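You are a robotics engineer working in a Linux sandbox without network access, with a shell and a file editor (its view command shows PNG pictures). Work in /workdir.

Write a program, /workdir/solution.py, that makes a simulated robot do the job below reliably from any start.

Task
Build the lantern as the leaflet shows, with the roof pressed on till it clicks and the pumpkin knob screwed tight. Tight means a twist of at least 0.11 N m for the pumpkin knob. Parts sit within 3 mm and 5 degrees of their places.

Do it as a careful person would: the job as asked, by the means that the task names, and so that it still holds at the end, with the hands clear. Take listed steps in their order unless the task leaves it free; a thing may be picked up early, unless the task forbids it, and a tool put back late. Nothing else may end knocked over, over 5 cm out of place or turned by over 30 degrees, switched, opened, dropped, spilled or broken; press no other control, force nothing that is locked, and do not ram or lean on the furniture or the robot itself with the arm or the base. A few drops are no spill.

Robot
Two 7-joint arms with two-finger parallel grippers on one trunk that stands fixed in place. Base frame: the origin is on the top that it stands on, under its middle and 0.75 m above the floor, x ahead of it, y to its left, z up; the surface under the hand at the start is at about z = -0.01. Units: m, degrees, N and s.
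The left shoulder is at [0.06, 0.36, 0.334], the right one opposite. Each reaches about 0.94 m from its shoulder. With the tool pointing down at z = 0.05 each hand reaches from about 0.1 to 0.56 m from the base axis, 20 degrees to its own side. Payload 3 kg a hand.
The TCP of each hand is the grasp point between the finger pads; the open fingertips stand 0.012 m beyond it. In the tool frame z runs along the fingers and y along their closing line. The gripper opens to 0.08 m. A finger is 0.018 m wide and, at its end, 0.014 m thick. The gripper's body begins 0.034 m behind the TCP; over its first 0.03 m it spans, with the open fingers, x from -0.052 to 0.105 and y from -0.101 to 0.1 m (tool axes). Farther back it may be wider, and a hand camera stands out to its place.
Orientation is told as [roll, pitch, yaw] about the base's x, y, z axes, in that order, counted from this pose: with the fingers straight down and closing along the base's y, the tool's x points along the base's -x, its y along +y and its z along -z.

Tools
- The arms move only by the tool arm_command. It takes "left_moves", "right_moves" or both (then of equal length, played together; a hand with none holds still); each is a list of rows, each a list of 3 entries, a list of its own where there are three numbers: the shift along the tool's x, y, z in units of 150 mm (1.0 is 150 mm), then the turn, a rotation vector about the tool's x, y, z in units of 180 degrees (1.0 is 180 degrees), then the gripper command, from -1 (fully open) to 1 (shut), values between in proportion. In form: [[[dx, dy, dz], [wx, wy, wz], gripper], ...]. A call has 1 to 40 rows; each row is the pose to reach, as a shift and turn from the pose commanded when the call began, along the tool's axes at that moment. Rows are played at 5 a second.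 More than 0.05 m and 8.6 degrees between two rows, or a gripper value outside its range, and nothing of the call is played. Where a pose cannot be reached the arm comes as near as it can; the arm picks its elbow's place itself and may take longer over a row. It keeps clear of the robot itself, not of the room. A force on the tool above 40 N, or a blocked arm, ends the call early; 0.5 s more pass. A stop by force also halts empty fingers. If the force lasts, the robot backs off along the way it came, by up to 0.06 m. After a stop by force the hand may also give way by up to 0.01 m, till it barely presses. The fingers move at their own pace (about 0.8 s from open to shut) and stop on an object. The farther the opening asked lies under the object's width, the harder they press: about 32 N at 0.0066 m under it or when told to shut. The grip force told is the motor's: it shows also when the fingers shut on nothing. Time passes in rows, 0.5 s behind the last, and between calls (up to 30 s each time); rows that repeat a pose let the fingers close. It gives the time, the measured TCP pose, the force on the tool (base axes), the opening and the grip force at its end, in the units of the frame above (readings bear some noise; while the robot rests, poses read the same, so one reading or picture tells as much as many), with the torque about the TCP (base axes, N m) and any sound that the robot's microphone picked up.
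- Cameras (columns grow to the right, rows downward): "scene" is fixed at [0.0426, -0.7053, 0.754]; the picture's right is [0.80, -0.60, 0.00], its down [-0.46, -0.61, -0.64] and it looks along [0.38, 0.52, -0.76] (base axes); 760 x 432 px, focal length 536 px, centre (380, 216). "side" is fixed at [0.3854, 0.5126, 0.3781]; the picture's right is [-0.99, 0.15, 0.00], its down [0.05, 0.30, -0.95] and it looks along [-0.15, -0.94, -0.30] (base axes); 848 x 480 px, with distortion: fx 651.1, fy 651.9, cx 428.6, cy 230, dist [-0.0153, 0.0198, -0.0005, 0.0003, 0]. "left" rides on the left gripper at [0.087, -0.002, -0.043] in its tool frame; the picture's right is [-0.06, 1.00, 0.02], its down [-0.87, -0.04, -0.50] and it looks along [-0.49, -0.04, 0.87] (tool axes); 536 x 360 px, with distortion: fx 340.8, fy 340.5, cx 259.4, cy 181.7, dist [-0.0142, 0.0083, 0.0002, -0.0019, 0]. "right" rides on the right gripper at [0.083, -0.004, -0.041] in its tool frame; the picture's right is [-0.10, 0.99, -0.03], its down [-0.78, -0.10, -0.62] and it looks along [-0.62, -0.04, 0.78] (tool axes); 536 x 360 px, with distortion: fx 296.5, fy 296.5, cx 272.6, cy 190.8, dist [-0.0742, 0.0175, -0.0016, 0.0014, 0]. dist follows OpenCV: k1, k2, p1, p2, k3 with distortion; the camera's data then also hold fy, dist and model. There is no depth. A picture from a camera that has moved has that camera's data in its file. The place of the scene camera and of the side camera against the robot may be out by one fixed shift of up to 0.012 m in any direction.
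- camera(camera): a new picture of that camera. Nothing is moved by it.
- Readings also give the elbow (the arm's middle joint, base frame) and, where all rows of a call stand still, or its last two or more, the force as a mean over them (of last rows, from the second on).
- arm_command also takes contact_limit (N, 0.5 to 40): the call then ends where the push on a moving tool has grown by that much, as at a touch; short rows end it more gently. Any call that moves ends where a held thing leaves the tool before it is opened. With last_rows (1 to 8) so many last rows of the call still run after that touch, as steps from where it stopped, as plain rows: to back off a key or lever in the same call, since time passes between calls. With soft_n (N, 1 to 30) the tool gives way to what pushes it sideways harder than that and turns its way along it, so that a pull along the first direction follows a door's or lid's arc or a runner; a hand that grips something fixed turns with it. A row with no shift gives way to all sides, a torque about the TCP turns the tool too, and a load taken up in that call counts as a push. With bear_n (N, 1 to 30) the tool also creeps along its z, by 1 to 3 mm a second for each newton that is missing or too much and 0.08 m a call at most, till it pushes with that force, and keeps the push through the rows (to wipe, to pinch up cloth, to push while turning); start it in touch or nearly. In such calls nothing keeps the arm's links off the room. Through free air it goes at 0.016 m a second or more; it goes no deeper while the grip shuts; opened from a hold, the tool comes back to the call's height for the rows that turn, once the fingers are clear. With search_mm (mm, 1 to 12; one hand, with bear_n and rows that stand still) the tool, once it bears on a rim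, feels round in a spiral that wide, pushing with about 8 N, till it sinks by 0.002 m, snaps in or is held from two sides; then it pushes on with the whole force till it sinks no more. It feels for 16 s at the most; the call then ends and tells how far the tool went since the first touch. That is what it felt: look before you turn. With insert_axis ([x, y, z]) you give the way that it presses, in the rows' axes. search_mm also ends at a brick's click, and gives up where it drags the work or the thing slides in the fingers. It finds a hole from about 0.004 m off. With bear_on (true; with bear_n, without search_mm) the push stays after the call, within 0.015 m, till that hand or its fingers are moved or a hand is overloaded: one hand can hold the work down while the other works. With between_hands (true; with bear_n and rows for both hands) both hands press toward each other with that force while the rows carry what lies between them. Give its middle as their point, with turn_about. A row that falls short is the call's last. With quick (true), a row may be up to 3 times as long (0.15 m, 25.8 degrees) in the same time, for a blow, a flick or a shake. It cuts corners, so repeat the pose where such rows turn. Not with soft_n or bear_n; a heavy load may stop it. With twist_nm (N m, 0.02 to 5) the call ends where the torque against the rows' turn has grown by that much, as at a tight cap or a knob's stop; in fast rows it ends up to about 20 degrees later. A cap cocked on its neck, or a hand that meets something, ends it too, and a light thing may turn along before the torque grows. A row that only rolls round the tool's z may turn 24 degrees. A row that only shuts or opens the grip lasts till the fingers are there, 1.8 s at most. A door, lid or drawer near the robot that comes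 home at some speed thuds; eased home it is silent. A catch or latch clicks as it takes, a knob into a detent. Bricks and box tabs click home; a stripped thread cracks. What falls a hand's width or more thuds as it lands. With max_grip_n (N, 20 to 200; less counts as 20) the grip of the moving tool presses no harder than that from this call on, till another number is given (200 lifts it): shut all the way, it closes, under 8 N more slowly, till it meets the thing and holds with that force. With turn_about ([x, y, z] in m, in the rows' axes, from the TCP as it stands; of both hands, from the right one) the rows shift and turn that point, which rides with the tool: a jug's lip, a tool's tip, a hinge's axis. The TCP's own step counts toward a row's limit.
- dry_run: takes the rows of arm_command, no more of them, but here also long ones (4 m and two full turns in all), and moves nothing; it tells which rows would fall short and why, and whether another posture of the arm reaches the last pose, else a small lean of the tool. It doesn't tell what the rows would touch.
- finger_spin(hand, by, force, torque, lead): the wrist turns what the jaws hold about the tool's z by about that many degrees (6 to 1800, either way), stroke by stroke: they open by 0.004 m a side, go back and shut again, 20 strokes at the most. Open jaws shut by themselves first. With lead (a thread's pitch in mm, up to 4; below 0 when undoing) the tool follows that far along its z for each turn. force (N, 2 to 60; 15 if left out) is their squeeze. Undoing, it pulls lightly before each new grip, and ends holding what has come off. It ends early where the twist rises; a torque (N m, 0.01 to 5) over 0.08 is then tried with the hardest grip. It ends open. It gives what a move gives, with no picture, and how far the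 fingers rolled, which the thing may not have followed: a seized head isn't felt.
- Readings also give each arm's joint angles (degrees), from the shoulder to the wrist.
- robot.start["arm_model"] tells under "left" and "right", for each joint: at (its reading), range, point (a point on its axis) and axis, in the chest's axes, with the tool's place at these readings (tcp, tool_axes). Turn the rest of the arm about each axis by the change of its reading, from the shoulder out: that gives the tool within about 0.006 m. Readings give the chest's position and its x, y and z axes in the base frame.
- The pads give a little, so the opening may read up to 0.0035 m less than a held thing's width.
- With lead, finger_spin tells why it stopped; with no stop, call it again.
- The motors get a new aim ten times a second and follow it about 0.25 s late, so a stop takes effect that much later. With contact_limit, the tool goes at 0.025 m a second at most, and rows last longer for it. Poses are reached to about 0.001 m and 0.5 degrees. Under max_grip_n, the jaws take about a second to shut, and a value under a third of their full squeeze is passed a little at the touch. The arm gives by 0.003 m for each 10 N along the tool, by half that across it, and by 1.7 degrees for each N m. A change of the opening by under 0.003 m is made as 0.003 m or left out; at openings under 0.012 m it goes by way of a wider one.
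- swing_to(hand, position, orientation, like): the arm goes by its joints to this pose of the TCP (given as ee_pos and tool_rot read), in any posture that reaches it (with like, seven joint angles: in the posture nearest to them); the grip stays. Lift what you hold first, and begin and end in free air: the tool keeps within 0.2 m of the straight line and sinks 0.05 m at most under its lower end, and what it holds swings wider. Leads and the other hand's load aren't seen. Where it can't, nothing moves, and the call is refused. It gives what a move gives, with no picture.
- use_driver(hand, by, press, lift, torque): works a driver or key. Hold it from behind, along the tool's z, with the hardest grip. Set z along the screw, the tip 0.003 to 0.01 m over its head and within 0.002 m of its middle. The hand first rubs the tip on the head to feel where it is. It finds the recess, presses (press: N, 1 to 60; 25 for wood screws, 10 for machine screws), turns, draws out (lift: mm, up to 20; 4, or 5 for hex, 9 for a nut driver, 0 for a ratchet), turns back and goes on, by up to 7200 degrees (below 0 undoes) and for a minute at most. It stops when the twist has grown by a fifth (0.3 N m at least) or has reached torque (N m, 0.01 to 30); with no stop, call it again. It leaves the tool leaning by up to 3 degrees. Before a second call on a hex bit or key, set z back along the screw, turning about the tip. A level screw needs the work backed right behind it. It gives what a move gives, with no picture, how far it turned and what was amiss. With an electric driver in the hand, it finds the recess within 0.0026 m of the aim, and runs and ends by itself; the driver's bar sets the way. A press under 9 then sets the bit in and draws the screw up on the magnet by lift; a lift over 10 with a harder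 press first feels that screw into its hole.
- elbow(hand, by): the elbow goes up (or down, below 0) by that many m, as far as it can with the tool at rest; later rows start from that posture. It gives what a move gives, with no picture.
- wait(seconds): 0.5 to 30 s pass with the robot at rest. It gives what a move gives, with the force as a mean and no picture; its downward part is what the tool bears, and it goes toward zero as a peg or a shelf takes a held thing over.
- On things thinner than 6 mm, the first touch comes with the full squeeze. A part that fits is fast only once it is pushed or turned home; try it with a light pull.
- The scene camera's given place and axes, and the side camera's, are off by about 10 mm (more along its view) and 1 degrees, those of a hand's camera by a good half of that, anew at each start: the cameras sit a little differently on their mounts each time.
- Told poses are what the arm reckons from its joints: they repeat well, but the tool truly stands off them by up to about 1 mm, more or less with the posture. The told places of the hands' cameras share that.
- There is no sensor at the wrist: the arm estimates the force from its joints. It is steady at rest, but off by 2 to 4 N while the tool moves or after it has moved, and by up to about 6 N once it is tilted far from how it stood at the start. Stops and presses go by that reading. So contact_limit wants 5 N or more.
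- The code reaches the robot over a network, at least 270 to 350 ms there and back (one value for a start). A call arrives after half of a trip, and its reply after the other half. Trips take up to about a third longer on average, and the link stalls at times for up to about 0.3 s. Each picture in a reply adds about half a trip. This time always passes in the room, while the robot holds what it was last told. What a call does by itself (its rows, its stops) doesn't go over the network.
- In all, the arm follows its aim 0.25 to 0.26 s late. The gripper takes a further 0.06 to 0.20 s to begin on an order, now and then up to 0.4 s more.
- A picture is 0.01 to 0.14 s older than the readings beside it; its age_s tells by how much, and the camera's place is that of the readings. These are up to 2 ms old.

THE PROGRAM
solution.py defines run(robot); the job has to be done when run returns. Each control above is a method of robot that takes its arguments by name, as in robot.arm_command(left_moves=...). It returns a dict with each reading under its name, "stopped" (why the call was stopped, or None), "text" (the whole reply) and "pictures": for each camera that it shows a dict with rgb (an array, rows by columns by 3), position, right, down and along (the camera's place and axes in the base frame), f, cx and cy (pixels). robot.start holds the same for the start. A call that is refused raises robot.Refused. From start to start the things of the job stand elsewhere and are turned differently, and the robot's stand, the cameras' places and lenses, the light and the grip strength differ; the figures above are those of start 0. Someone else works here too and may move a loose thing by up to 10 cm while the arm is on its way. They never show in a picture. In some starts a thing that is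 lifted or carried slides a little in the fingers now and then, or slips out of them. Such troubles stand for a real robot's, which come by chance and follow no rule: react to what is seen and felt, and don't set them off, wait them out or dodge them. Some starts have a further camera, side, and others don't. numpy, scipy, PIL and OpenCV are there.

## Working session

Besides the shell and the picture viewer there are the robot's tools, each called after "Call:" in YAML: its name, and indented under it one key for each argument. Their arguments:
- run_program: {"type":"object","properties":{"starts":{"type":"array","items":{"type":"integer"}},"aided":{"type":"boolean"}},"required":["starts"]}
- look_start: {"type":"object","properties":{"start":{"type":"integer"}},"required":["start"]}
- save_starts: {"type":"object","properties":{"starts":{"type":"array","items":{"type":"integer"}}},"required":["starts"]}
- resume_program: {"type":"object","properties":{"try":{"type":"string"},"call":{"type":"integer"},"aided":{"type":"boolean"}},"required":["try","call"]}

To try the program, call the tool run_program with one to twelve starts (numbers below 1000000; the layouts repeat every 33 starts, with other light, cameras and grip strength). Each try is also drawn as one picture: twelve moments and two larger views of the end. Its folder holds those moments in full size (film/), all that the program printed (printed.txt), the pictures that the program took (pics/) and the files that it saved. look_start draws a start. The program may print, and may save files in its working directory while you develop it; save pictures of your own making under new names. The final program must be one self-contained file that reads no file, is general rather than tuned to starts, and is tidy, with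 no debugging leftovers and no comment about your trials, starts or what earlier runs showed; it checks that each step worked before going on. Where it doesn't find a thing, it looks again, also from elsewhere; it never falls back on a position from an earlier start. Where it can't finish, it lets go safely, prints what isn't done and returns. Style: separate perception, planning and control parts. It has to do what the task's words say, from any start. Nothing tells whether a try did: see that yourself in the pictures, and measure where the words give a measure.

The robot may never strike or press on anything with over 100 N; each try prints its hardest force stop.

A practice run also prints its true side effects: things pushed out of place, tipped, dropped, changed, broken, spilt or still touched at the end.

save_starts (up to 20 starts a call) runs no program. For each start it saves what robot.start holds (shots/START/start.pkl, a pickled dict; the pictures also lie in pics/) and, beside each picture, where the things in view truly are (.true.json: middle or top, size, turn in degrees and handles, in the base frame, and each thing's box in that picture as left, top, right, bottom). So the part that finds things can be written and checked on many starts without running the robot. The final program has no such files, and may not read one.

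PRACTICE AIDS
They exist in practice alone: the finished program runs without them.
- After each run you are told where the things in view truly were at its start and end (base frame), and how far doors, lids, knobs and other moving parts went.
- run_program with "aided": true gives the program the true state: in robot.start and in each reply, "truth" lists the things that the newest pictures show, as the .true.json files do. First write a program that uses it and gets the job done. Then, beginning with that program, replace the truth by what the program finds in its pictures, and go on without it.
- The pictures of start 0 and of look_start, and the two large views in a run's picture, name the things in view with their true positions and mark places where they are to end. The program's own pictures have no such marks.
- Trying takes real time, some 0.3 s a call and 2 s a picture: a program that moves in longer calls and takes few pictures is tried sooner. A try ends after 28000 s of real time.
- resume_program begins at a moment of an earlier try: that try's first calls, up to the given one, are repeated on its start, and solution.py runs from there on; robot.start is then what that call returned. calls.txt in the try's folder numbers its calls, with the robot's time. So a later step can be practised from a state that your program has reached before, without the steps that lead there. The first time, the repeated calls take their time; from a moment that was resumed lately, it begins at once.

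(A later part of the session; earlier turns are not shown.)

```bash
cd /workdir; cat > t2.py <<'E'
import json,pickle,glob,os
import numpy as np
ids=sorted(int(x) for x in os.listdir('shots'))
names=set()
for i in ids:
    t=json.load(open(f'shots/{i}/pics/000_scene.true.json'))['things']
    d={x['name']:x for x in t}
    names|=set(d)
    def f(n):
        if n not in d: return '   --   '
        x=d[n]; return '%.3f,%.3f,%4d'%(x['centre'][0],x['centre'][1],x['yaw'])
    print(i,'z',d['lantern frame']['foot_top_z'][0],'F',f('lantern frame'),'C',f('battery candle'),'R',f('lantern roof'),'K',f('pumpkin knob'),'H',f('pane holder'),'L',f('lantern leaflet'))
print(names)
for i in ids:
    t=json.load(open(f'shots/{i}/pics/000_scene.true.json'))['things']
    print(i,[(x['name'][:6],x['centre'][:2],x['yaw'],x['tilt']) for x in t if x['name'].endswith(' pane')])
for i in ids:
    s=pickle.load(open(f'shots/{i}/start.pkl','rb'))
    print(i,s['left_ee_pos'],s['right_ee_pos'],s['right_tool_rot'],[(k,v['position'].round(2).tolist(),v['f'],v['rgb'].shape[:2]) for k,v in s['pictures'].items()])
E
python3 t2.py
```

```text
0 z -0.01 F 0.293,-0.240, -95 C 0.054,-0.240,-137 R 0.233,-0.436, -85 K 0.328,-0.361,-142 H 0.294,-0.036, -55 L 0.586,-0.286, -97
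1 z -0.004 F 0.362,-0.481, -85 C 0.449,-0.590,  -3 R 0.182,-0.625, -23 K 0.450,-0.464, 179 H 0.378,-0.347, -99 L 0.632,-0.407, -92
2 z -0.007 F 0.328,-0.143, -30 C 0.143,-0.075,  46 R 0.332,-0.311,-100 K 0.176,-0.197, 163 H 0.341,0.018, -96 L 0.593,-0.085, -77
3 z -0.006 F 0.296,-0.170,  77 C 0.126,-0.217, 129 R 0.244,-0.010,  94 K 0.156,-0.127, 156 H 0.308,-0.396, -86 L 0.541,-0.267, -91
4 z -0.005 F 0.303,-0.341, 154 C 0.123,-0.211,-148 R 0.319,-0.567,-111 K 0.117,-0.459, 154 H    --    L 0.537,-0.370, -90
5 z -0.003 F 0.308,-0.135,-121 C 0.160,-0.119, -59 R 0.222,0.061,  -7 K 0.117,-0.191, 132 H    --    L 0.571,-0.126, -97
6 z -0.009 F 0.357,-0.325,-130 C 0.176,-0.439,-105 R 0.297,-0.146, -92 K 0.065,-0.478,  48 H 0.314,-0.540, -93 L 0.579,-0.281, -94
7 z -0.003 F 0.314,-0.271, -94 C 0.175,-0.244, -42 R 0.298,-0.439, -88 K 0.162,-0.450,-123 H 0.270,-0.050, -60 L 0.569,-0.221, -88
8 z -0.005 F 0.303,-0.141,  98 C 0.078,-0.141, -23 R 0.338,-0.400, 178 K 0.169,-0.209,-137 H 0.308,-0.001, -83 L 0.570,-0.097, -80
9 z -0.006 F 0.409,-0.189,  75 C 0.335,-0.371,  93 R 0.175,-0.213, 173 K 0.386,-0.412,  55 H 0.345,0.025, -57 L 0.592,-0.126, -84
10 z -0.008 F 0.357,-0.206,-120 C 0.125,-0.452, -62 R 0.347,-0.378, 101 K 0.184,-0.254,-102 H 0.366,-0.034, -93 L 0.584,-0.275, -88
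11 z -0.008 F 0.321,-0.126,   6 C 0.209,-0.137,-135 R 0.356,-0.291,  18 K 0.204,-0.346, 164 H 0.343,0.048, -79 L 0.569,-0.094, -89
12 z -0.007 F 0.236,-0.244, 139 C 0.406,-0.170,  59 R 0.308,-0.027,-113 K 0.362,-0.272,-106 H 0.285,-0.424,-121 L 0.571,-0.306,-101
13 z -0.001 F 0.344,-0.138,-159 C 0.216,-0.283, 149 R 0.350,-0.302,  -1 K 0.256,-0.189, -92 H    --    L 0.583,-0.105, -81
14 z -0.005 F 0.210,-0.252,  44 C 0.195,-0.062,  79 R 0.385,-0.280, -12 K 0.362,-0.066,  91 H    --    L 0.608,-0.143, -82
15 z -0.007 F 0.337,-0.322, -60 C 0.060,-0.554, 178 R 0.267,-0.527, -86 K 0.180,-0.257, 144 H    --    L 0.576,-0.218, -98
16 z -0.006 F 0.248,-0.222, -66 C 0.070,-0.231, -66 R 0.307,-0.422,  -9 K 0.139,-0.474,  54 H    --    L 0.524,-0.280, -96
17 z -0.004 F 0.305,-0.522,  17 C 0.122,-0.562,-174 R 0.352,-0.727, 178 K 0.143,-0.731,-103 H    --    L    --   
18 z -0.002 F 0.309,-0.186,  -4 C 0.149,-0.157,  30 R 0.138,-0.019, 180 K 0.084,-0.139, 165 H 0.317,-0.375,-163 L 0.521,-0.171, -95
19 z -0.01 F 0.231,-0.222, -97 C 0.423,-0.181, -11 R 0.322,0.003, -97 K 0.193,-0.483, -41 H 0.336,-0.408, -90 L 0.585,-0.198, -96
20 z -0.001 F 0.301,-0.258,-101 C 0.266,-0.371,  13 R 0.292,-0.474, -86 K 0.077,-0.473, -33 H    --    L 0.559,-0.286, -89
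21 z -0.003 F 0.400,-0.092, -34 C 0.201,-0.065, -17 R 0.346,-0.308, -38 K 0.173,-0.215,-123 H    --    L 0.596,-0.094, -92
22 z -0.007 F 0.243,-0.134,-178 C 0.325,-0.278,  94 R 0.215,0.029,-177 K 0.201,-0.319, -16 H 0.397,-0.151, -11 L 0.615,-0.047, -93
23 z -0.004 F 0.318,-0.426, 106 C 0.018,-0.531, -27 R 0.285,-0.593, -90 K 0.100,-0.634,  52 H    --    L 0.525,-0.427, -97
24 z -0.002 F 0.277,-0.111, -94 C 0.180,-0.289,   2 R 0.203,0.057,  95 K 0.256,-0.426, 169 H 0.334,-0.306, -81 L 0.589,-0.147, -89
25 z -0.008 F 0.339,-0.249, 168 C 0.229,-0.331,-124 R 0.349,-0.099, -97 K 0.110,-0.250, 106 H 0.361,-0.447, 175 L 0.587,-0.277, -91
26 z -0.002 F 0.148,-0.166,  32 C 0.311,-0.008, 142 R 0.254,-0.343,-176 K 0.337,-0.160,-135 H    --    L 0.510,-0.087, -84
27 z -0.008 F 0.291,-0.127, -98 C 0.174,-0.101,  24 R 0.243,0.055,  87 K 0.156,-0.254,  15 H 0.342,-0.312, -82 L 0.562,-0.181, -88
28 z -0.005 F 0.356,-0.251,-173 C 0.202,-0.297,  94 R 0.351,-0.474, 119 K 0.172,-0.418, -67 H    --    L 0.606,-0.144, -77
29 z -0.007 F 0.149,-0.185,-130 C 0.294,-0.425, -87 R 0.356,-0.332, -95 K 0.200,-0.361,  41 H    --    L 0.551,-0.250, -94
30 z -0.009 F 0.259,-0.095,  81 C 0.178,-0.332, 119 R 0.364,-0.255,  73 K 0.408,-0.403, -52 H    --    L 0.543,-0.099, -82
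31 z -0.008 F 0.254,-0.123,  -2 C 0.074,-0.158, -88 R 0.251,0.054,-164 K 0.203,-0.364,-136 H 0.318,-0.353,-170 L 0.529,-0.081, -78
32 z -0.003 F 0.328,-0.210,  27 C 0.217,-0.400, -51 R 0.360,-0.419, 105 K 0.189,-0.244, -22 H 0.292,-0.072, -73 L 0.575,-0.153, -93
33 z -0.005 F 0.297,-0.190, -95 C 0.058,-0.194,-138 R 0.237,-0.386, -85 K 0.332,-0.311,-142 H    --    L 0.590,-0.237, -97
34 z -0.008 F 0.362,-0.481, -85 C 0.449,-0.590,  -3 R 0.182,-0.625, -23 K 0.450,-0.464, 179 H 0.378,-0.347, -99 L 0.632,-0.407, -92
35 z -0.007 F 0.328,-0.143, -30 C 0.143,-0.075,  46 R 0.332,-0.311,-100 K 0.176,-0.197, 163 H 0.341,0.018, -96 L 0.593,-0.085, -77
66 z -0.009 F 0.293,-0.240, -95 C 0.054,-0.240,-136 R 0.233,-0.436, -85 K 0.328,-0.361,-142 H 0.294,-0.036, -55 L 0.586,-0.286, -97
99 z -0.004 F 0.297,-0.190, -95 C 0.058,-0.194,-138 R 0.237,-0.386, -85 K 0.332,-0.311,-142 H 0.298,0.014, -55 L 0.590,-0.237, -97
{'skeleton leaflet', 'pumpkin knob', 'skeleton arm', 'thumb knob', 'green leg holder', 'sweet dish', 'lantern roof', 'green spider leg', 'battery candle', 'spider leaflet', 'stone tomb', 'skeleton leg', 'pane holder', 'lantern leaflet', 'yellow pane', 'lantern frame', 'green pane', 'skull', 'purple pane', 'orange pane', 'limb holder'}
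0 [('orange', [0.349, 0.002], 125.0, 3), ('green ', [0.273, -0.05], -55.0, 3), ('purple', [0.236, -0.076], -55.0, 3), ('yellow', [0.315, -0.021], 125.0, 3)]
1 [('orange', [0.308, -0.336], 81.0, 3), ('green ', [0.403, -0.351], 81.0, 3), ('purple', [0.444, -0.357], -99.0, 3), ('yellow', [0.353, -0.343], -99.0, 3)]
2 [('orange', [0.27, 0.025], 84.0, 3), ('green ', [0.366, 0.015], 84.0, 3), ('purple', [0.407, 0.01], -96.0, 3), ('yellow', [0.316, 0.02], -96.0, 3)]
3 [('orange', [0.374, -0.391], 94.0, 4), ('green ', [0.237, -0.401], -86.0, 4), ('purple', [0.333, -0.394], 94.0, 3), ('yellow', [0.283, -0.398], -86.0, 4)]
4 [('orange', [0.38, -0.154], 64.0, 3), ('green ', [0.297, -0.114], -116.0, 3), ('purple', [0.255, -0.094], -116.0, 3), ('yellow', [0.342, -0.136], 64.0, 3)]
5 [('orange', [0.353, -0.309], -98.0, 4), ('green ', [0.262, -0.295], 82.0, 4), ('purple', [0.303, -0.301], -98.0, 3), ('yellow', [0.399, -0.316], 82.0, 4)]
6 [('orange', [0.243, -0.536], 87.0, 3), ('green ', [0.339, -0.541], 87.0, 3), ('purple', [0.289, -0.539], -93.0, 3), ('yellow', [0.381, -0.544], -93.0, 3)]
7 [('orange', [0.328, -0.017], 120.0, 3), ('green ', [0.248, -0.063], -60.0, 3), ('purple', [0.292, -0.038], 120.0, 3), ('yellow', [0.208, -0.086], -60.0, 3)]
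8 [('orange', [0.237, -0.009], 97.0, 3), ('green ', [0.374, 0.007], -83.0, 3), ('purple', [0.333, 0.002], 97.0, 3), ('yellow', [0.28, -0.004], -83.0, 9)]
9 [('orange', [0.324, 0.011], 123.0, 3), ('green ', [0.366, 0.038], 123.0, 3), ('purple', [0.285, -0.014], -57.0, 3), ('yellow', [0.401, 0.061], -57.0, 3)]
10 [('orange', [0.341, -0.033], 87.0, 3), ('green ', [0.433, -0.038], -93.0, 3), ('purple', [0.392, -0.036], 87.0, 3), ('yellow', [0.295, -0.031], -93.0, 3)]
11 [('orange', [0.368, 0.053], -79.0, 3), ('green ', [0.409, 0.061], -79.0, 3), ('purple', [0.273, 0.035], -79.0, 3), ('yellow', [0.319, 0.043], -79.0, 3)]
12 [('orange', [0.342, -0.459], 59.0, 4), ('green ', [0.224, -0.388], -121.0, 4), ('purple', [0.307, -0.437], 59.0, 3), ('yellow', [0.263, -0.411], -121.0, 4)]
13 [('orange', [0.179, 0.047], 86.0, 3), ('green ', [0.133, 0.05], -94.0, 3), ('purple', [0.229, 0.044], 86.0, 3), ('yellow', [0.27, 0.041], -94.0, 3)]
14 [('orange', [0.37, 0.016], -111.0, 3), ('green ', [0.324, 0.034], -111.0, 3), ('purple', [0.281, 0.051], -111.0, 3), ('yellow', [0.409, 0.001], -111.0, 3)]
15 [('orange', [0.246, -0.174], 86.0, 3), ('green ', [0.296, -0.177], 86.0, 3), ('purple', [0.337, -0.18], -94.0, 3), ('yellow', [0.2, -0.171], -94.0, 3)]
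16 [('orange', [0.151, 0.012], 83.0, 3), ('green ', [0.197, 0.007], -97.0, 3), ('purple', [0.288, -0.005], -97.0, 3), ('yellow', [0.247, 0.0], 83.0, 3)]
17 [('orange', [0.362, -0.355], 52.0, 3), ('green ', [0.289, -0.299], -128.0, 3), ('purple', [0.253, -0.271], -128.0, 3), ('yellow', [0.329, -0.33], 52.0, 3)]
18 [('orange', [0.325, -0.399], -163.0, 3), ('green ', [0.296, -0.307], -163.0, 4), ('purple', [0.31, -0.351], -163.0, 4), ('yellow', [0.337, -0.439], -163.0, 4)]
19 [('orange', [0.403, -0.408], 90.0, 3), ('green ', [0.311, -0.408], -90.0, 3), ('purple', [0.265, -0.408], -90.0, 3), ('yellow', [0.361, -0.408], 90.0, 3)]
20 [('orange', [0.159, -0.047], 76.0, 3), ('green ', [0.293, -0.08], -104.0, 3), ('purple', [0.204, -0.058], -104.0, 3), ('yellow', [0.253, -0.07], 76.0, 3)]
21 [('orange', [0.25, 0.057], 119.0, 3), ('green ', [0.29, 0.079], -61.0, 3), ('purple', [0.371, 0.124], -61.0, 3), ('yellow', [0.334, 0.103], 119.0, 3)]
22 [('orange', [0.383, -0.221], 169.0, 4), ('green ', [0.41, -0.085], -11.0, 4), ('purple', [0.392, -0.175], -11.0, 4), ('yellow', [0.402, -0.126], 169.0, 3)]
23 [('orange', [0.344, -0.224], 75.0, 3), ('green ', [0.255, -0.201], -105.0, 3), ('purple', [0.21, -0.189], -105.0, 3), ('yellow', [0.303, -0.213], 75.0, 3)]
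24 [('orange', [0.361, -0.301], -81.0, 9), ('green ', [0.309, -0.31], -81.0, 4), ('purple', [0.263, -0.317], -81.0, 4), ('yellow', [0.4, -0.295], -81.0, 4)]
25 [('orange', [0.355, -0.514], -5.0, 3), ('green ', [0.368, -0.376], 175.0, 3), ('purple', [0.364, -0.422], 175.0, 3), ('yellow', [0.359, -0.472], -5.0, 3)]
26 [('orange', [0.204, 0.089], -94.0, 3), ('green ', [0.246, 0.086], -94.0, 3), ('purple', [0.108, 0.097], -94.0, 3), ('yellow', [0.154, 0.093], -94.0, 3)]
27 [('orange', [0.271, -0.321], 98.0, 4), ('green ', [0.367, -0.308], 98.0, 3), ('purple', [0.317, -0.315], -82.0, 4), ('yellow', [0.408, -0.303], -82.0, 4)]
28 [('orange', [0.351, -0.092], -82.0, 3), ('green ', [0.256, -0.105], -82.0, 3), ('purple', [0.392, -0.086], -82.0, 3), ('yellow', [0.301, -0.099], -82.0, 3)]
29 [('orange', [0.331, -0.031], 101.0, 3), ('green ', [0.286, -0.04], -79.0, 3), ('purple', [0.421, -0.013], -79.0, 3), ('yellow', [0.38, -0.021], 101.0, 3)]
30 [('orange', [0.302, 0.088], 98.0, 3), ('green ', [0.165, 0.068], -82.0, 3), ('purple', [0.26, 0.082], 98.0, 3), ('yellow', [0.211, 0.075], -82.0, 3)]
31 [('orange', [0.329, -0.419], 10.0, 4), ('green ', [0.314, -0.329], -170.0, 4), ('purple', [0.306, -0.283], -170.0, 4), ('yellow', [0.322, -0.378], 10.0, 3)]
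32 [('orange', [0.224, -0.093], 107.0, 3), ('green ', [0.356, -0.052], -73.0, 3), ('purple', [0.316, -0.065], 107.0, 3), ('yellow', [0.268, -0.08], -73.0, 3)]
33 [('orange', [0.353, 0.052], 125.0, 3), ('green ', [0.278, 0.0], -55.0, 3), ('purple', [0.24, -0.026], -55.0, 3), ('yellow', [0.319, 0.029], 125.0, 3)]
34 [('orange', [0.308, -0.336], 81.0, 3), ('green ', [0.403, -0.351], 81.0, 3), ('purple', [0.444, -0.357], -99.0, 3), ('yellow', [0.353, -0.343], -99.0, 3)]
35 [('orange', [0.27, 0.025], 84.0, 3), ('green ', [0.366, 0.015], 84.0, 3), ('purple', [0.407, 0.01], -96.0, 3), ('yellow', [0.316, 0.02], -96.0, 3)]
66 [('orange', [0.349, 0.002], 125.0, 3), ('green ', [0.273, -0.05], -55.0, 3), ('purple', [0.236, -0.076], -55.0, 3), ('yellow', [0.315, -0.021], 125.0, 3)]
99 [('orange', [0.353, 0.052], 125.0, 3), ('green ', [0.278, 0.0], -55.0, 3), ('purple', [0.24, -0.026], -55.0, 3), ('yellow', [0.319, 0.029], 125.0, 3)]
0 [0.5898, -0.1193, 0.265] [0.573, -0.3603, 0.2647] [0.0, 0.0, 0.0] [('scene', [0.04, -0.71, 0.75], 536.4, (432, 760)), ('right', [0.49, -0.36, 0.3], 296.5, (360, 536)), ('left', [0.5, -0.12, 0.31], 340.8, (360, 536)), ('side', [0.39, 0.51, 0.38], 651.1, (480, 848))]
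1 [0.6204, -0.0113, 0.3166] [0.3613, -0.5145, 0.3036] [0.0, 0.0, 0.0] [('scene', [0.12, 0.15, 0.95], 593.5, (432, 760)), ('right', [0.27, -0.52, 0.35], 342.1, (360, 536)), ('left', [0.53, -0.01, 0.36], 279.3, (360, 536)), ('side', [-0.25, -1.07, 0.5], 651.1, (480, 848))]
2 [0.5578, 0.0487, 0.3016] [0.4986, -0.4505, 0.283] [0.0, -0.1, -0.1] [('scene', [0.21, -0.87, 0.59], 593.5, (432, 760)), ('right', [0.41, -0.45, 0.33], 333.1, (360, 536)), ('left', [0.47, 0.05, 0.34], 287.1, (360, 536)), ('side', [-0.58, 0.39, 0.58], 638.3, (480, 848))]
3 [0.5555, -0.0684, 0.3519] [0.4086, -0.5332, 0.2553] [0.0, 0.0, 0.0] [('scene', [-0.01, 0.33, 0.7], 504.6, (432, 760)), ('right', [0.32, -0.53, 0.3], 312.9, (360, 536)), ('left', [0.47, -0.07, 0.39], 270.0, (360, 536)), ('side', [0.52, 0.48, 0.46], 651.1, (480, 848))]
4 [0.5796, -0.0793, 0.3418] [0.4095, -0.5579, 0.2521] [0.0, 0.0, 0.0] [('scene', [-0.19, 0.55, 0.87], 593.5, (432, 760)), ('right', [0.32, -0.56, 0.29], 298.1, (360, 536)), ('left', [0.49, -0.08, 0.39], 328.7, (360, 536)), ('side', [-0.08, -1.45, 0.52], 657.6, (480, 848))]
5 [0.5861, -0.0317, 0.2556] [0.3263, -0.4997, 0.319] [0.0, -0.1, 0.0] [('scene', [0.49, 0.48, 0.66], 579.0, (432, 760)), ('right', [0.24, -0.49, 0.36], 321.1, (360, 536)), ('left', [0.5, -0.03, 0.3], 285.1, (360, 536)), ('side', [0.1, 0.07, 0.97], 513.9, (480, 848))]
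6 [0.4852, -0.0057, 0.3118] [0.4238, -0.5308, 0.2543] [0.0, 0.0, 0.1] [('scene', [-0.09, -0.86, 0.72], 482.0, (432, 760)), ('right', [0.33, -0.53, 0.3], 350.9, (360, 536)), ('left', [0.4, -0.0, 0.36], 271.9, (360, 536)), ('side', [0.58, -1.01, 0.49], 670.9, (480, 848))]
7 [0.5571, -0.0566, 0.3243] [0.4378, -0.4598, 0.3547] [0.2, -0.1, 0.1] [('scene', [-0.08, 0.32, 0.55], 567.1, (432, 760)), ('right', [0.34, -0.45, 0.4], 314.9, (360, 536)), ('left', [0.47, -0.06, 0.37], 300.4, (360, 536)), ('side', [0.21, -0.97, 0.41], 638.6, (480, 848))]
8 [0.5322, -0.0454, 0.3003] [0.4629, -0.425, 0.2888] [0.0, -0.1, -0.1] [('scene', [-0.22, 0.43, 0.95], 593.5, (432, 760)), ('right', [0.37, -0.43, 0.33], 334.9, (360, 536)), ('left', [0.45, -0.04, 0.34], 324.1, (360, 536)), ('side', [0.31, 0.54, 0.3], 651.1, (480, 848))]
9 [0.5957, -0.0256, 0.2665] [0.4647, -0.3807, 0.3228] [0.0, 0.0, 0.0] [('scene', [0.15, -0.75, 0.72], 550.7, (432, 760)), ('right', [0.37, -0.38, 0.37], 299.5, (360, 536)), ('left', [0.51, -0.02, 0.31], 312.3, (360, 536)), ('side', [0.38, 0.59, 0.39], 657.6, (480, 848))]
10 [0.5247, 0.0112, 0.2739] [0.573, -0.36, 0.2736] [0.0, 0.0, 0.0] [('scene', [0.06, -0.76, 0.68], 456.8, (432, 760)), ('right', [0.48, -0.36, 0.31], 297.0, (360, 536)), ('left', [0.43, 0.02, 0.32], 339.8, (360, 536)), ('side', [-0.34, -1.54, 0.62], 638.3, (480, 848))]
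11 [0.5544, 0.0768, 0.274] [0.4671, -0.3667, 0.3419] [0.0, 0.0, 0.0] [('scene', [0.2, 0.51, 0.59], 569.8, (432, 760)), ('right', [0.38, -0.37, 0.39], 284.0, (360, 536)), ('left', [0.46, 0.07, 0.32], 331.5, (360, 536)), ('side', [-0.02, -0.81, 0.37], 627.2, (480, 848))]
12 [0.5499, -0.1087, 0.2607] [0.411, -0.456, 0.2937] [0.0, 0.1, 0.0] [('scene', [0.09, 0.44, 1.04], 593.5, (432, 760)), ('right', [0.32, -0.45, 0.34], 313.0, (360, 536)), ('left', [0.46, -0.11, 0.31], 325.5, (360, 536)), ('side', [0.2, 0.49, 0.38], 608.7, (480, 848))]
13 [0.6037, 0.0145, 0.3376] [0.4155, -0.3304, 0.2866] [0.0, 0.0, 0.0] [('scene', [-0.1, 0.31, 0.75], 552.1, (432, 760)), ('right', [0.33, -0.33, 0.33], 337.2, (360, 536)), ('left', [0.51, 0.01, 0.38], 299.3, (360, 536)), ('side', [0.15, -0.92, 0.35], 657.6, (480, 848))]
14 [0.5554, -0.0718, 0.3291] [0.4065, -0.5032, 0.2668] [0.0, 0.0, 0.0] [('scene', [-0.07, 0.24, 0.73], 533.0, (432, 760)), ('right', [0.31, -0.51, 0.31], 310.7, (360, 536)), ('left', [0.46, -0.07, 0.38], 343.0, (360, 536)), ('side', [0.07, -0.92, 0.44], 657.6, (480, 848))]
15 [0.5497, -0.0179, 0.3327] [0.3834, -0.5164, 0.2474] [0.0, 0.0, 0.0] [('scene', [0.08, 0.2, 0.86], 593.5, (432, 760)), ('right', [0.29, -0.52, 0.29], 298.6, (360, 536)), ('left', [0.46, -0.02, 0.38], 321.8, (360, 536)), ('side', [0.48, -1.07, 0.46], 657.6, (480, 848))]
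16 [0.561, -0.0603, 0.3264] [0.37, -0.4649, 0.2539] [0.0, 0.0, 0.0] [('scene', [0.61, 0.65, 0.87], 593.5, (432, 760)), ('right', [0.28, -0.46, 0.3], 359.4, (360, 536)), ('left', [0.48, -0.06, 0.37], 289.1, (360, 536)), ('side', [-0.04, -0.03, 0.96], 494.9, (480, 848))]
17 [0.5832, -0.0472, 0.3373] [0.0686, -0.7793, 0.3359] [0.1, 0.0, 0.0] [('scene', [0.25, -0.99, 0.91], 423.9, (432, 760)), ('right', [-0.02, -0.78, 0.38], 272.8, (360, 536)), ('left', [0.49, -0.04, 0.39], 336.0, (360, 536)), ('side', [-0.11, -1.2, 0.45], 619.3, (480, 848))]
18 [0.5488, -0.1109, 0.2561] [0.4587, -0.4907, 0.2981] [0.0, 0.0, 0.0] [('scene', [-0.21, 0.32, 1.14], 593.5, (432, 760)), ('right', [0.37, -0.49, 0.34], 283.1, (360, 536)), ('left', [0.46, -0.11, 0.3], 338.4, (360, 536)), ('side', [0.46, 0.55, 0.35], 638.3, (480, 848))]
19 [0.5473, -0.0917, 0.3031] [0.3911, -0.5248, 0.3231] [0.0, -0.1, 0.0] [('scene', [0.08, -0.77, 0.71], 497.7, (432, 760)), ('right', [0.31, -0.53, 0.36], 340.6, (360, 536)), ('left', [0.45, -0.1, 0.35], 326.9, (360, 536)), ('side', [-0.17, -1.25, 0.35], 632.0, (480, 848))]
20 [0.4852, -0.012, 0.3046] [0.3867, -0.518, 0.2575] [0.0, 0.1, 0.2] [('scene', [-0.15, 0.3, 0.63], 593.5, (432, 760)), ('right', [0.3, -0.52, 0.3], 303.5, (360, 536)), ('left', [0.39, -0.02, 0.35], 335.7, (360, 536)), ('side', [0.03, -1.0, 0.5], 638.0, (480, 848))]
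21 [0.6801, 0.1296, 0.3441] [0.5844, -0.3322, 0.266] [0.0, 0.0, 0.0] [('scene', [-0.03, 0.34, 0.82], 580.4, (432, 760)), ('right', [0.49, -0.34, 0.31], 297.9, (360, 536)), ('left', [0.59, 0.13, 0.39], 350.9, (360, 536)), ('side', [0.42, 0.71, 0.46], 626.2, (480, 848))]
22 [0.6087, -0.0541, 0.2825] [0.4725, -0.4519, 0.2822] [0.0, 0.0, 0.0] [('scene', [-0.07, 0.24, 0.79], 456.2, (432, 760)), ('right', [0.38, -0.45, 0.33], 286.3, (360, 536)), ('left', [0.52, -0.06, 0.32], 338.4, (360, 536)), ('side', [0.34, 0.58, 0.51], 604.8, (480, 848))]
23 [0.5342, -0.0302, 0.3411] [0.4074, -0.5668, 0.2934] [0.0, 0.0, 0.0] [('scene', [-0.09, -0.93, 0.75], 432.0, (432, 760)), ('right', [0.31, -0.56, 0.34], 290.6, (360, 536)), ('left', [0.45, -0.03, 0.39], 304.2, (360, 536)), ('side', [0.44, -1.49, 0.56], 632.0, (480, 848))]
24 [0.4801, -0.0708, 0.3557] [0.367, -0.5293, 0.3057] [0.0, 0.0, 0.0] [('scene', [-0.1, 0.26, 0.78], 447.0, (432, 760)), ('right', [0.28, -0.52, 0.35], 360.4, (360, 536)), ('left', [0.39, -0.07, 0.4], 344.7, (360, 536)), ('side', [0.28, 0.6, 0.31], 657.6, (480, 848))]
25 [0.6175, -0.0842, 0.2973] [0.3353, -0.5147, 0.2598] [0.1, -0.2, 0.2] [('scene', [-0.07, 0.18, 0.67], 593.5, (432, 760)), ('right', [0.24, -0.51, 0.31], 287.8, (360, 536)), ('left', [0.53, -0.08, 0.34], 295.7, (360, 536)), ('side', [-0.1, -0.88, 0.46], 651.1, (480, 848))]
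26 [0.3387, 0.3027, 0.3897] [0.3381, -0.3029, 0.3897] [0.9, 4.0, 4.4] [('scene', [-0.6, 0.51, 1.54], 593.5, (432, 760)), ('right', [0.26, -0.3, 0.44], 327.6, (360, 536)), ('left', [0.25, 0.31, 0.44], 298.8, (360, 536)), ('side', [-0.4, 0.58, 0.44], 632.0, (480, 848))]
27 [0.6286, -0.0279, 0.2559] [0.4029, -0.4987, 0.3491] [-0.1, 0.0, 0.1] [('scene', [-0.1, 0.26, 0.74], 433.6, (432, 760)), ('right', [0.32, -0.5, 0.39], 327.2, (360, 536)), ('left', [0.55, -0.03, 0.3], 292.1, (360, 536)), ('side', [0.46, 0.59, 0.4], 651.1, (480, 848))]
28 [0.5509, -0.0984, 0.3151] [0.4285, -0.5327, 0.3116] [0.2, -0.1, 0.1] [('scene', [0.06, 0.14, 0.77], 531.9, (432, 760)), ('right', [0.34, -0.54, 0.35], 282.5, (360, 536)), ('left', [0.47, -0.1, 0.36], 338.6, (360, 536)), ('side', [0.23, -1.05, 0.35], 651.1, (480, 848))]
29 [0.657, -0.0056, 0.3259] [0.3598, -0.5, 0.2442] [-0.1, 0.1, 0.0] [('scene', [-0.09, 0.26, 0.84], 593.5, (432, 760)), ('right', [0.27, -0.5, 0.29], 330.1, (360, 536)), ('left', [0.57, -0.01, 0.37], 339.0, (360, 536)), ('side', [0.41, 0.62, 0.44], 670.9, (480, 848))]
30 [0.5555, 0.0702, 0.3436] [0.6945, -0.3599, 0.2405] [0.0, 0.0, 0.0] [('scene', [-0.03, 0.18, 0.86], 436.2, (432, 760)), ('right', [0.6, -0.36, 0.28], 333.8, (360, 536)), ('left', [0.47, 0.07, 0.39], 325.6, (360, 536)), ('side', [0.4, -1.24, 0.65], 651.1, (480, 848))]
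31 [0.5585, -0.0776, 0.2681] [0.3674, -0.5356, 0.2975] [0.0, 0.0, -0.1] [('scene', [-0.09, 0.13, 0.79], 474.0, (432, 760)), ('right', [0.28, -0.53, 0.34], 336.6, (360, 536)), ('left', [0.47, -0.08, 0.31], 325.5, (360, 536)), ('side', [-0.03, -0.86, 0.5], 644.7, (480, 848))]
32 [0.5578, -0.0488, 0.2822] [0.3643, -0.3826, 0.317] [0.0, 0.1, 0.0] [('scene', [-0.27, 0.45, 0.92], 593.5, (432, 760)), ('right', [0.27, -0.39, 0.36], 342.7, (360, 536)), ('left', [0.46, -0.05, 0.33], 341.4, (360, 536)), ('side', [0.02, -0.96, 0.43], 638.3, (480, 848))]
33 [0.5152, -0.0679, 0.3492] [0.3872, -0.5732, 0.3076] [0.0, 0.0, 0.1] [('scene', [-0.1, 0.19, 0.79], 492.6, (432, 760)), ('right', [0.3, -0.58, 0.35], 334.9, (360, 536)), ('left', [0.42, -0.07, 0.4], 289.0, (360, 536)), ('side', [0.23, 0.57, 0.36], 651.1, (480, 848))]
34 [0.5577, -0.0396, 0.3151] [0.4573, -0.4922, 0.307] [0.0, 0.0, 0.0] [('scene', [-0.09, -0.82, 0.9], 514.9, (432, 760)), ('right', [0.37, -0.48, 0.35], 280.5, (360, 536)), ('left', [0.47, -0.04, 0.36], 285.4, (360, 536)), ('side', [-0.43, -1.32, 0.67], 644.7, (480, 848))]
35 [0.5686, 0.0516, 0.3143] [0.3821, -0.3839, 0.3293] [0.0, 0.0, 0.0] [('scene', [0.0, 0.18, 0.81], 524.6, (432, 760)), ('right', [0.29, -0.38, 0.37], 328.7, (360, 536)), ('left', [0.48, 0.06, 0.36], 326.5, (360, 536)), ('side', [0.3, -0.92, 0.33], 670.9, (480, 848))]
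66 [0.5494, -0.1085, 0.338] [0.5729, -0.3604, 0.2406] [0.0, 0.0, 0.0] [('scene', [-0.12, 0.27, 0.62], 593.5, (432, 760)), ('right', [0.49, -0.37, 0.28], 318.9, (360, 536)), ('left', [0.46, -0.11, 0.38], 321.3, (360, 536)), ('side', [0.41, 0.48, 0.48], 657.6, (480, 848))]
99 [0.5561, -0.064, 0.2991] [0.4092, -0.5039, 0.322] [0.0, 0.0, 0.1] [('scene', [0.05, -0.68, 0.78], 593.5, (432, 760)), ('right', [0.31, -0.51, 0.37], 287.5, (360, 536)), ('left', [0.47, -0.06, 0.34], 338.9, (360, 536)), ('side', [0.15, 0.52, 0.5], 638.0, (480, 848))]
```

```bash
cd /workdir; mkdir -p v; cat > mont.py <<'E'
import sys,cv2,numpy as np
def mont(files,out,cols=3,w=640):
    ims=[]
    for f in files:
        im=cv2.imread(f) if isinstance(f,str) else f
        s=w/im.shape[1]; im=cv2.resize(im,None,fx=s,fy=s,interpolation=cv2.INTER_AREA if s<1 else cv2.INTER_CUBIC)
        if isinstance(f,str): cv2.putText(im,f[-34:],(4,14),0,0.45,(0,255,255),1)
        ims.append(im)
    h=max(i.shape[0] for i in ims)
    rows=(len(ims)+cols-1)//cols
    M=np.zeros((rows*h,cols*w,3),np.uint8)
    for k,i in enumerate(ims):
        M[k//cols*h:k//cols*h+i.shape[0],k%cols*w:k%cols*w+i.shape[1]]=i[:,:w]
    cv2.imwrite(out,M)
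if __name__=='__main__':
    mont(sys.argv[4:],sys.argv[1],int(sys.argv[2]),int(sys.argv[3]))
E
python3 mont.py v/m1.jpg 3 640 shots/{1,2,3,4,5,6,7,8,9,10,11,12}/pics/000_scene.png
```

```text
(no output)
```

View /workdir/v/m1.jpg

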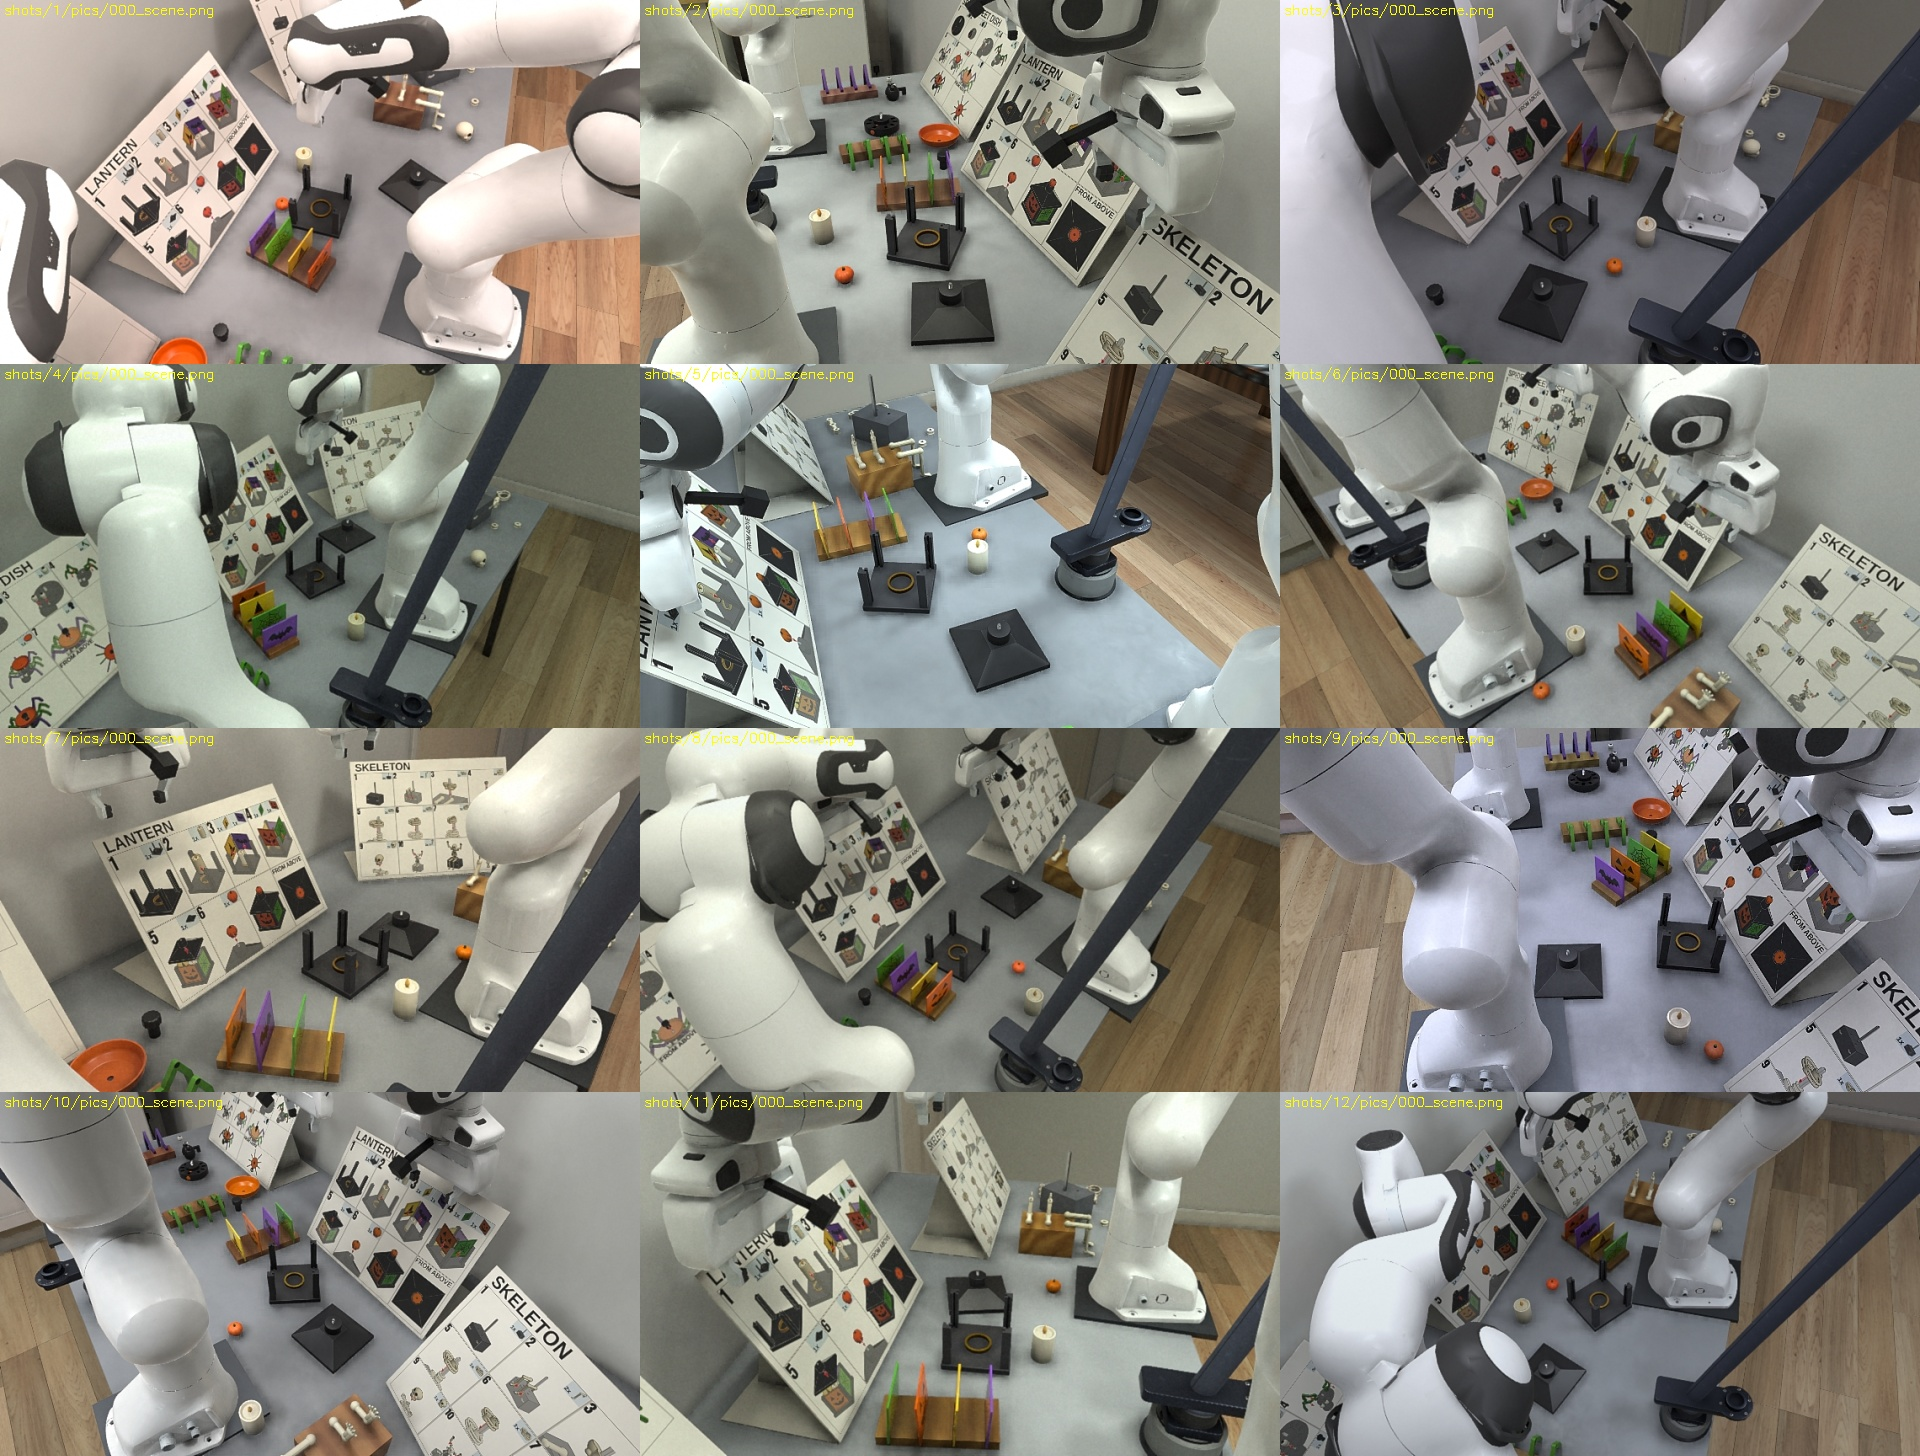

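```bash
cd /workdir; python3 - <<'E'
import cv2
from mont import mont
ims=[cv2.rotate(cv2.imread(f'shots/{i}/pics/000_{h}.png'),cv2.ROTATE_180) for i,h in [(0,'right'),(0,'left'),(1,'right'),(10,'right'),(66,'right'),(32,'right'),(2,'left'),(8,'left'),(14,'left'),(20,'left'),(24,'left'),(23,'right')]]
mont(ims,'v/m1.jpg',3,660)
E
```

```text
(no output)
```

View /workdir/v/m1.jpg

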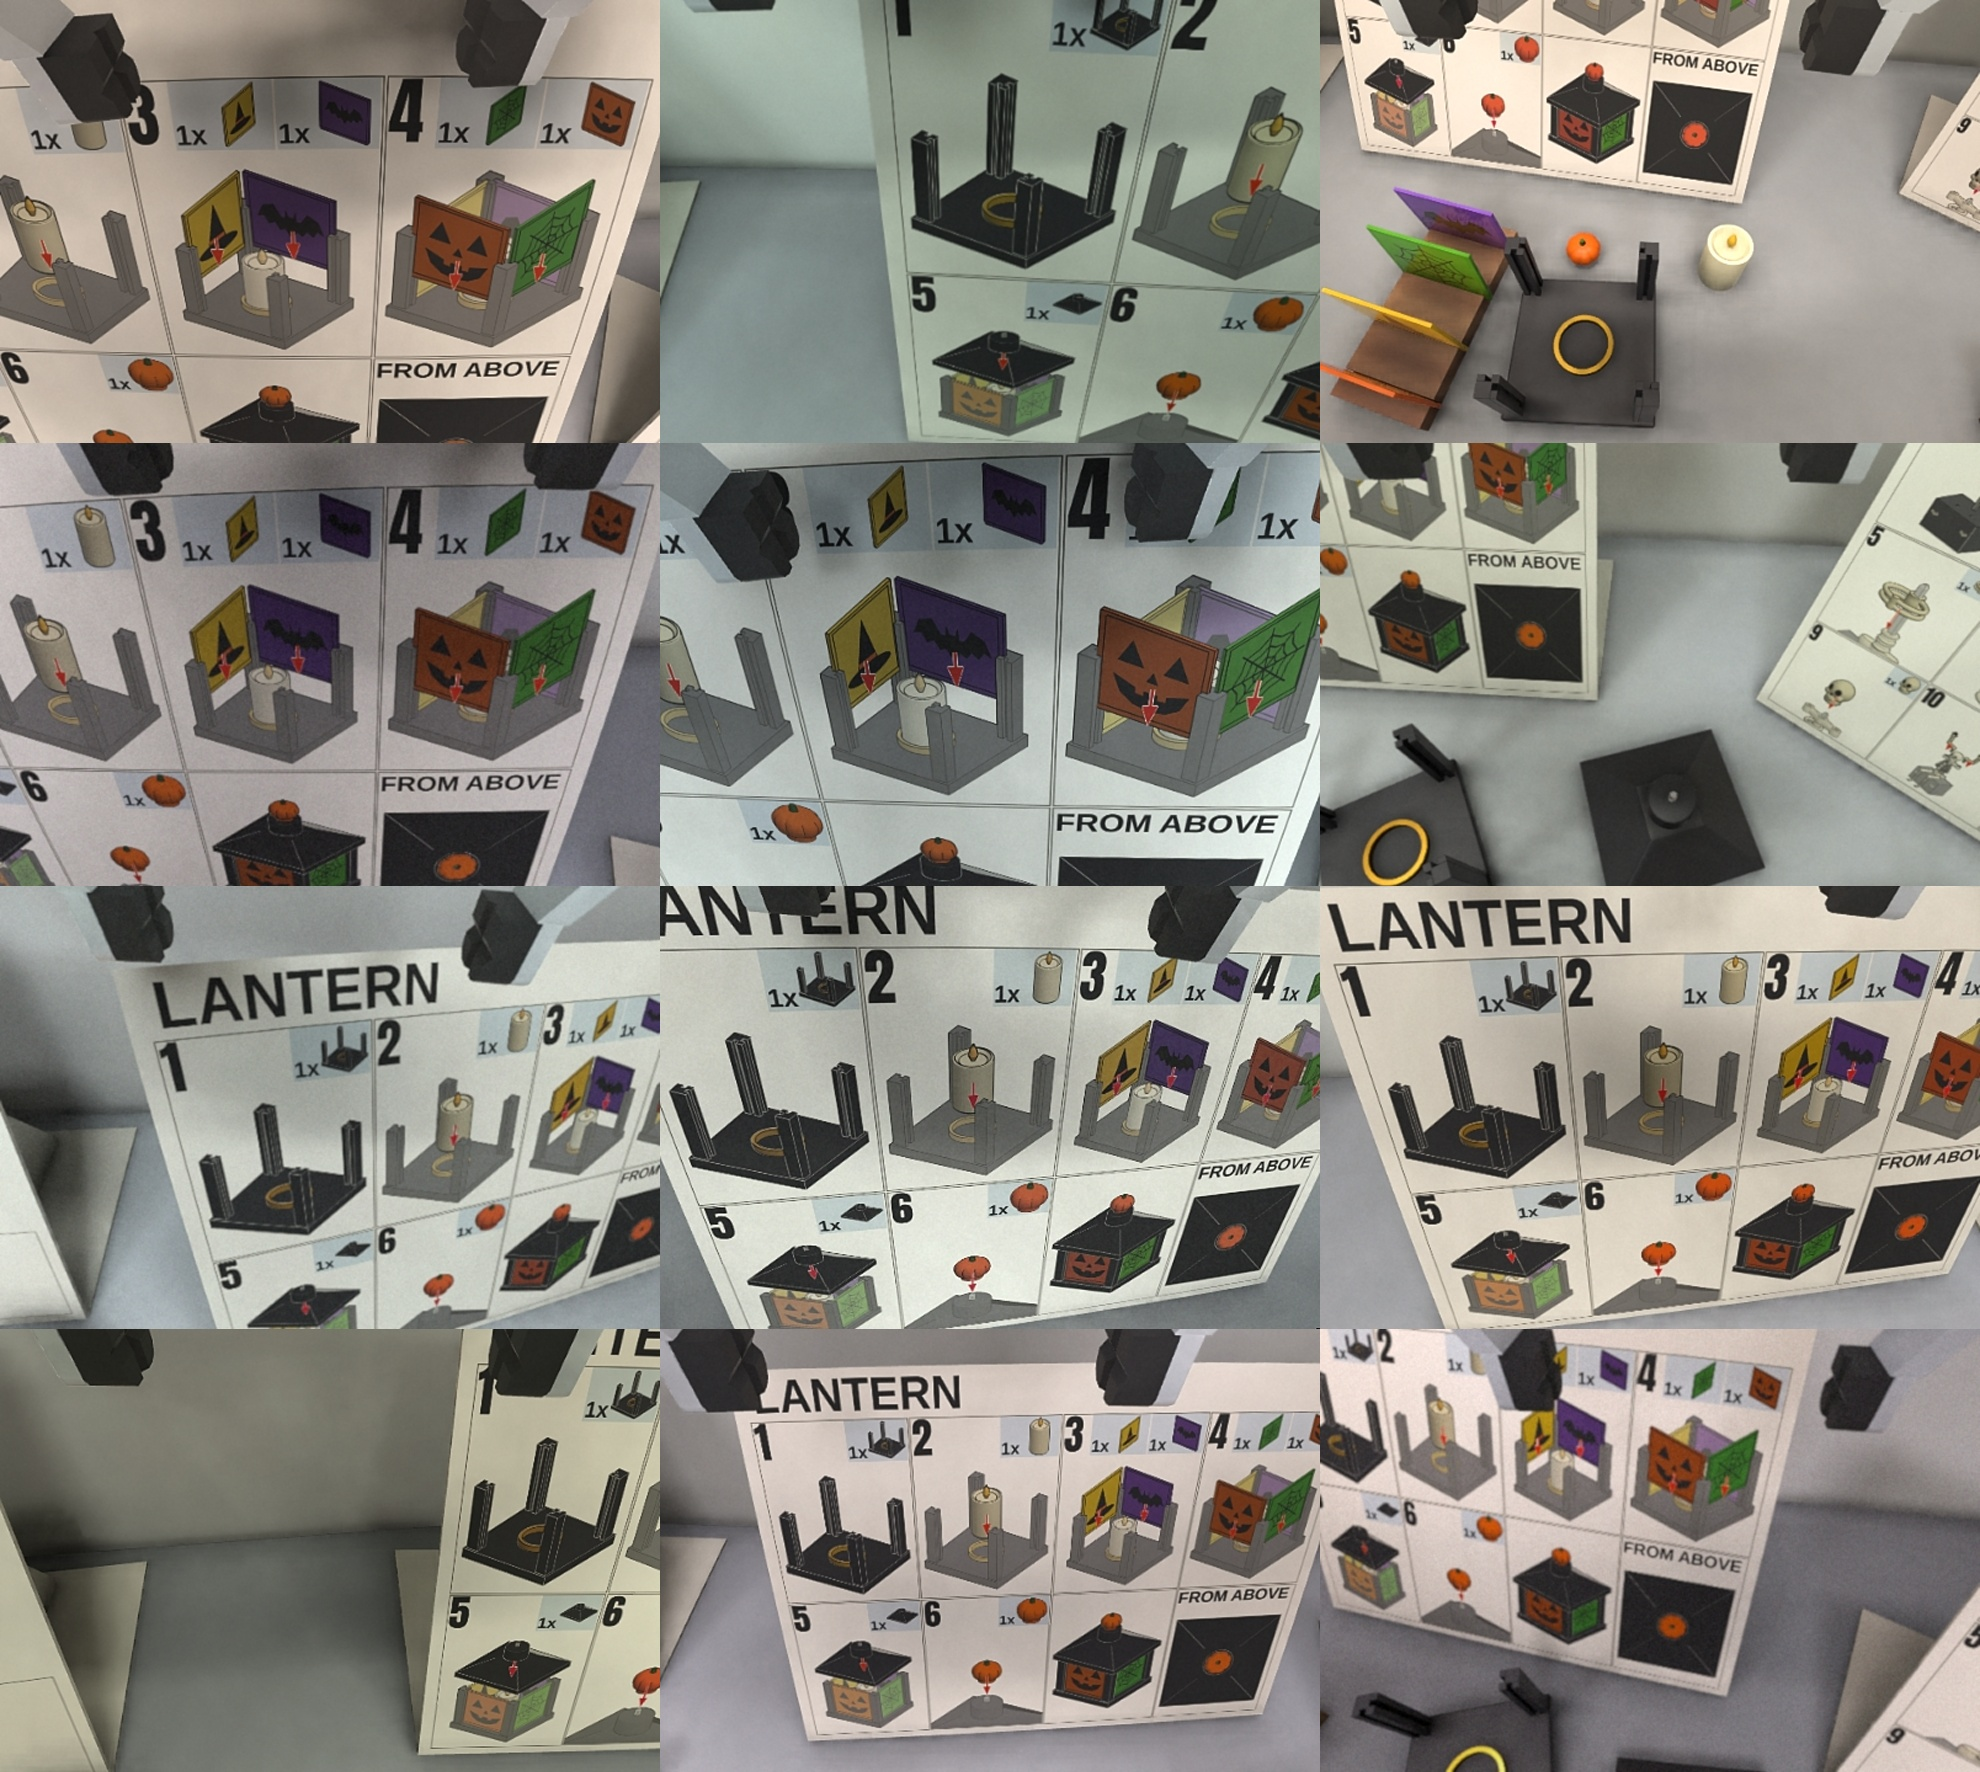

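Call:
look_start:
  start: 7

```text
time: 0.0
left_ee_pos: [0.5571, -0.0566, 0.3243]
left_tool_rot: [0.0, 0.0, 0.0]
left_contact_force: [0.0, 0.0, 0.0]
left_torque: [0.0, 0.0, 0.0]
left_gripper_width: 0.08
left_gripper_force: 0.0
left_joint angles: [37.3, 17.9, 3.1, 95.7, -1.0, 66.4, 40.6]
left_elbow: [0.1969, 0.2497, 0.6091]
right_ee_pos: [0.4378, -0.4598, 0.3547]
right_tool_rot: [0.2, -0.1, 0.1]
right_contact_force: [0.0, 0.0, 0.0]
right_torque: [0.0, 0.0, 0.0]
right_gripper_width: 0.08
right_gripper_force: 0.1
right_joint angles: [-14.6, -28.8, -0.3, 144.0, 0.1, 64.7, -14.9]
right_elbow: [-0.0182, -0.3399, 0.6509]
chest position: [-0.0001, 0.0001, 0.3341]
chest axes: [[1.0, 0.0, 0.0], [0.0, 1.0, 0.0], [0.0, 0.0, 1.0]]
pictures: runs/003_start7/pics/000_scene.png, runs/003_start7/pics/000_right.png, runs/003_start7/pics/000_left.png, runs/003_start7/pics/000_side.png
```

```bash
cd /workdir; python3 mont.py v/m1.jpg 2 960 runs/003_start7/pics/000_{scene,side}.png shots/{17,26}/pics/000_scene.png shots/{17,26}/pics/000_side.png
```

```text
(no output)
```

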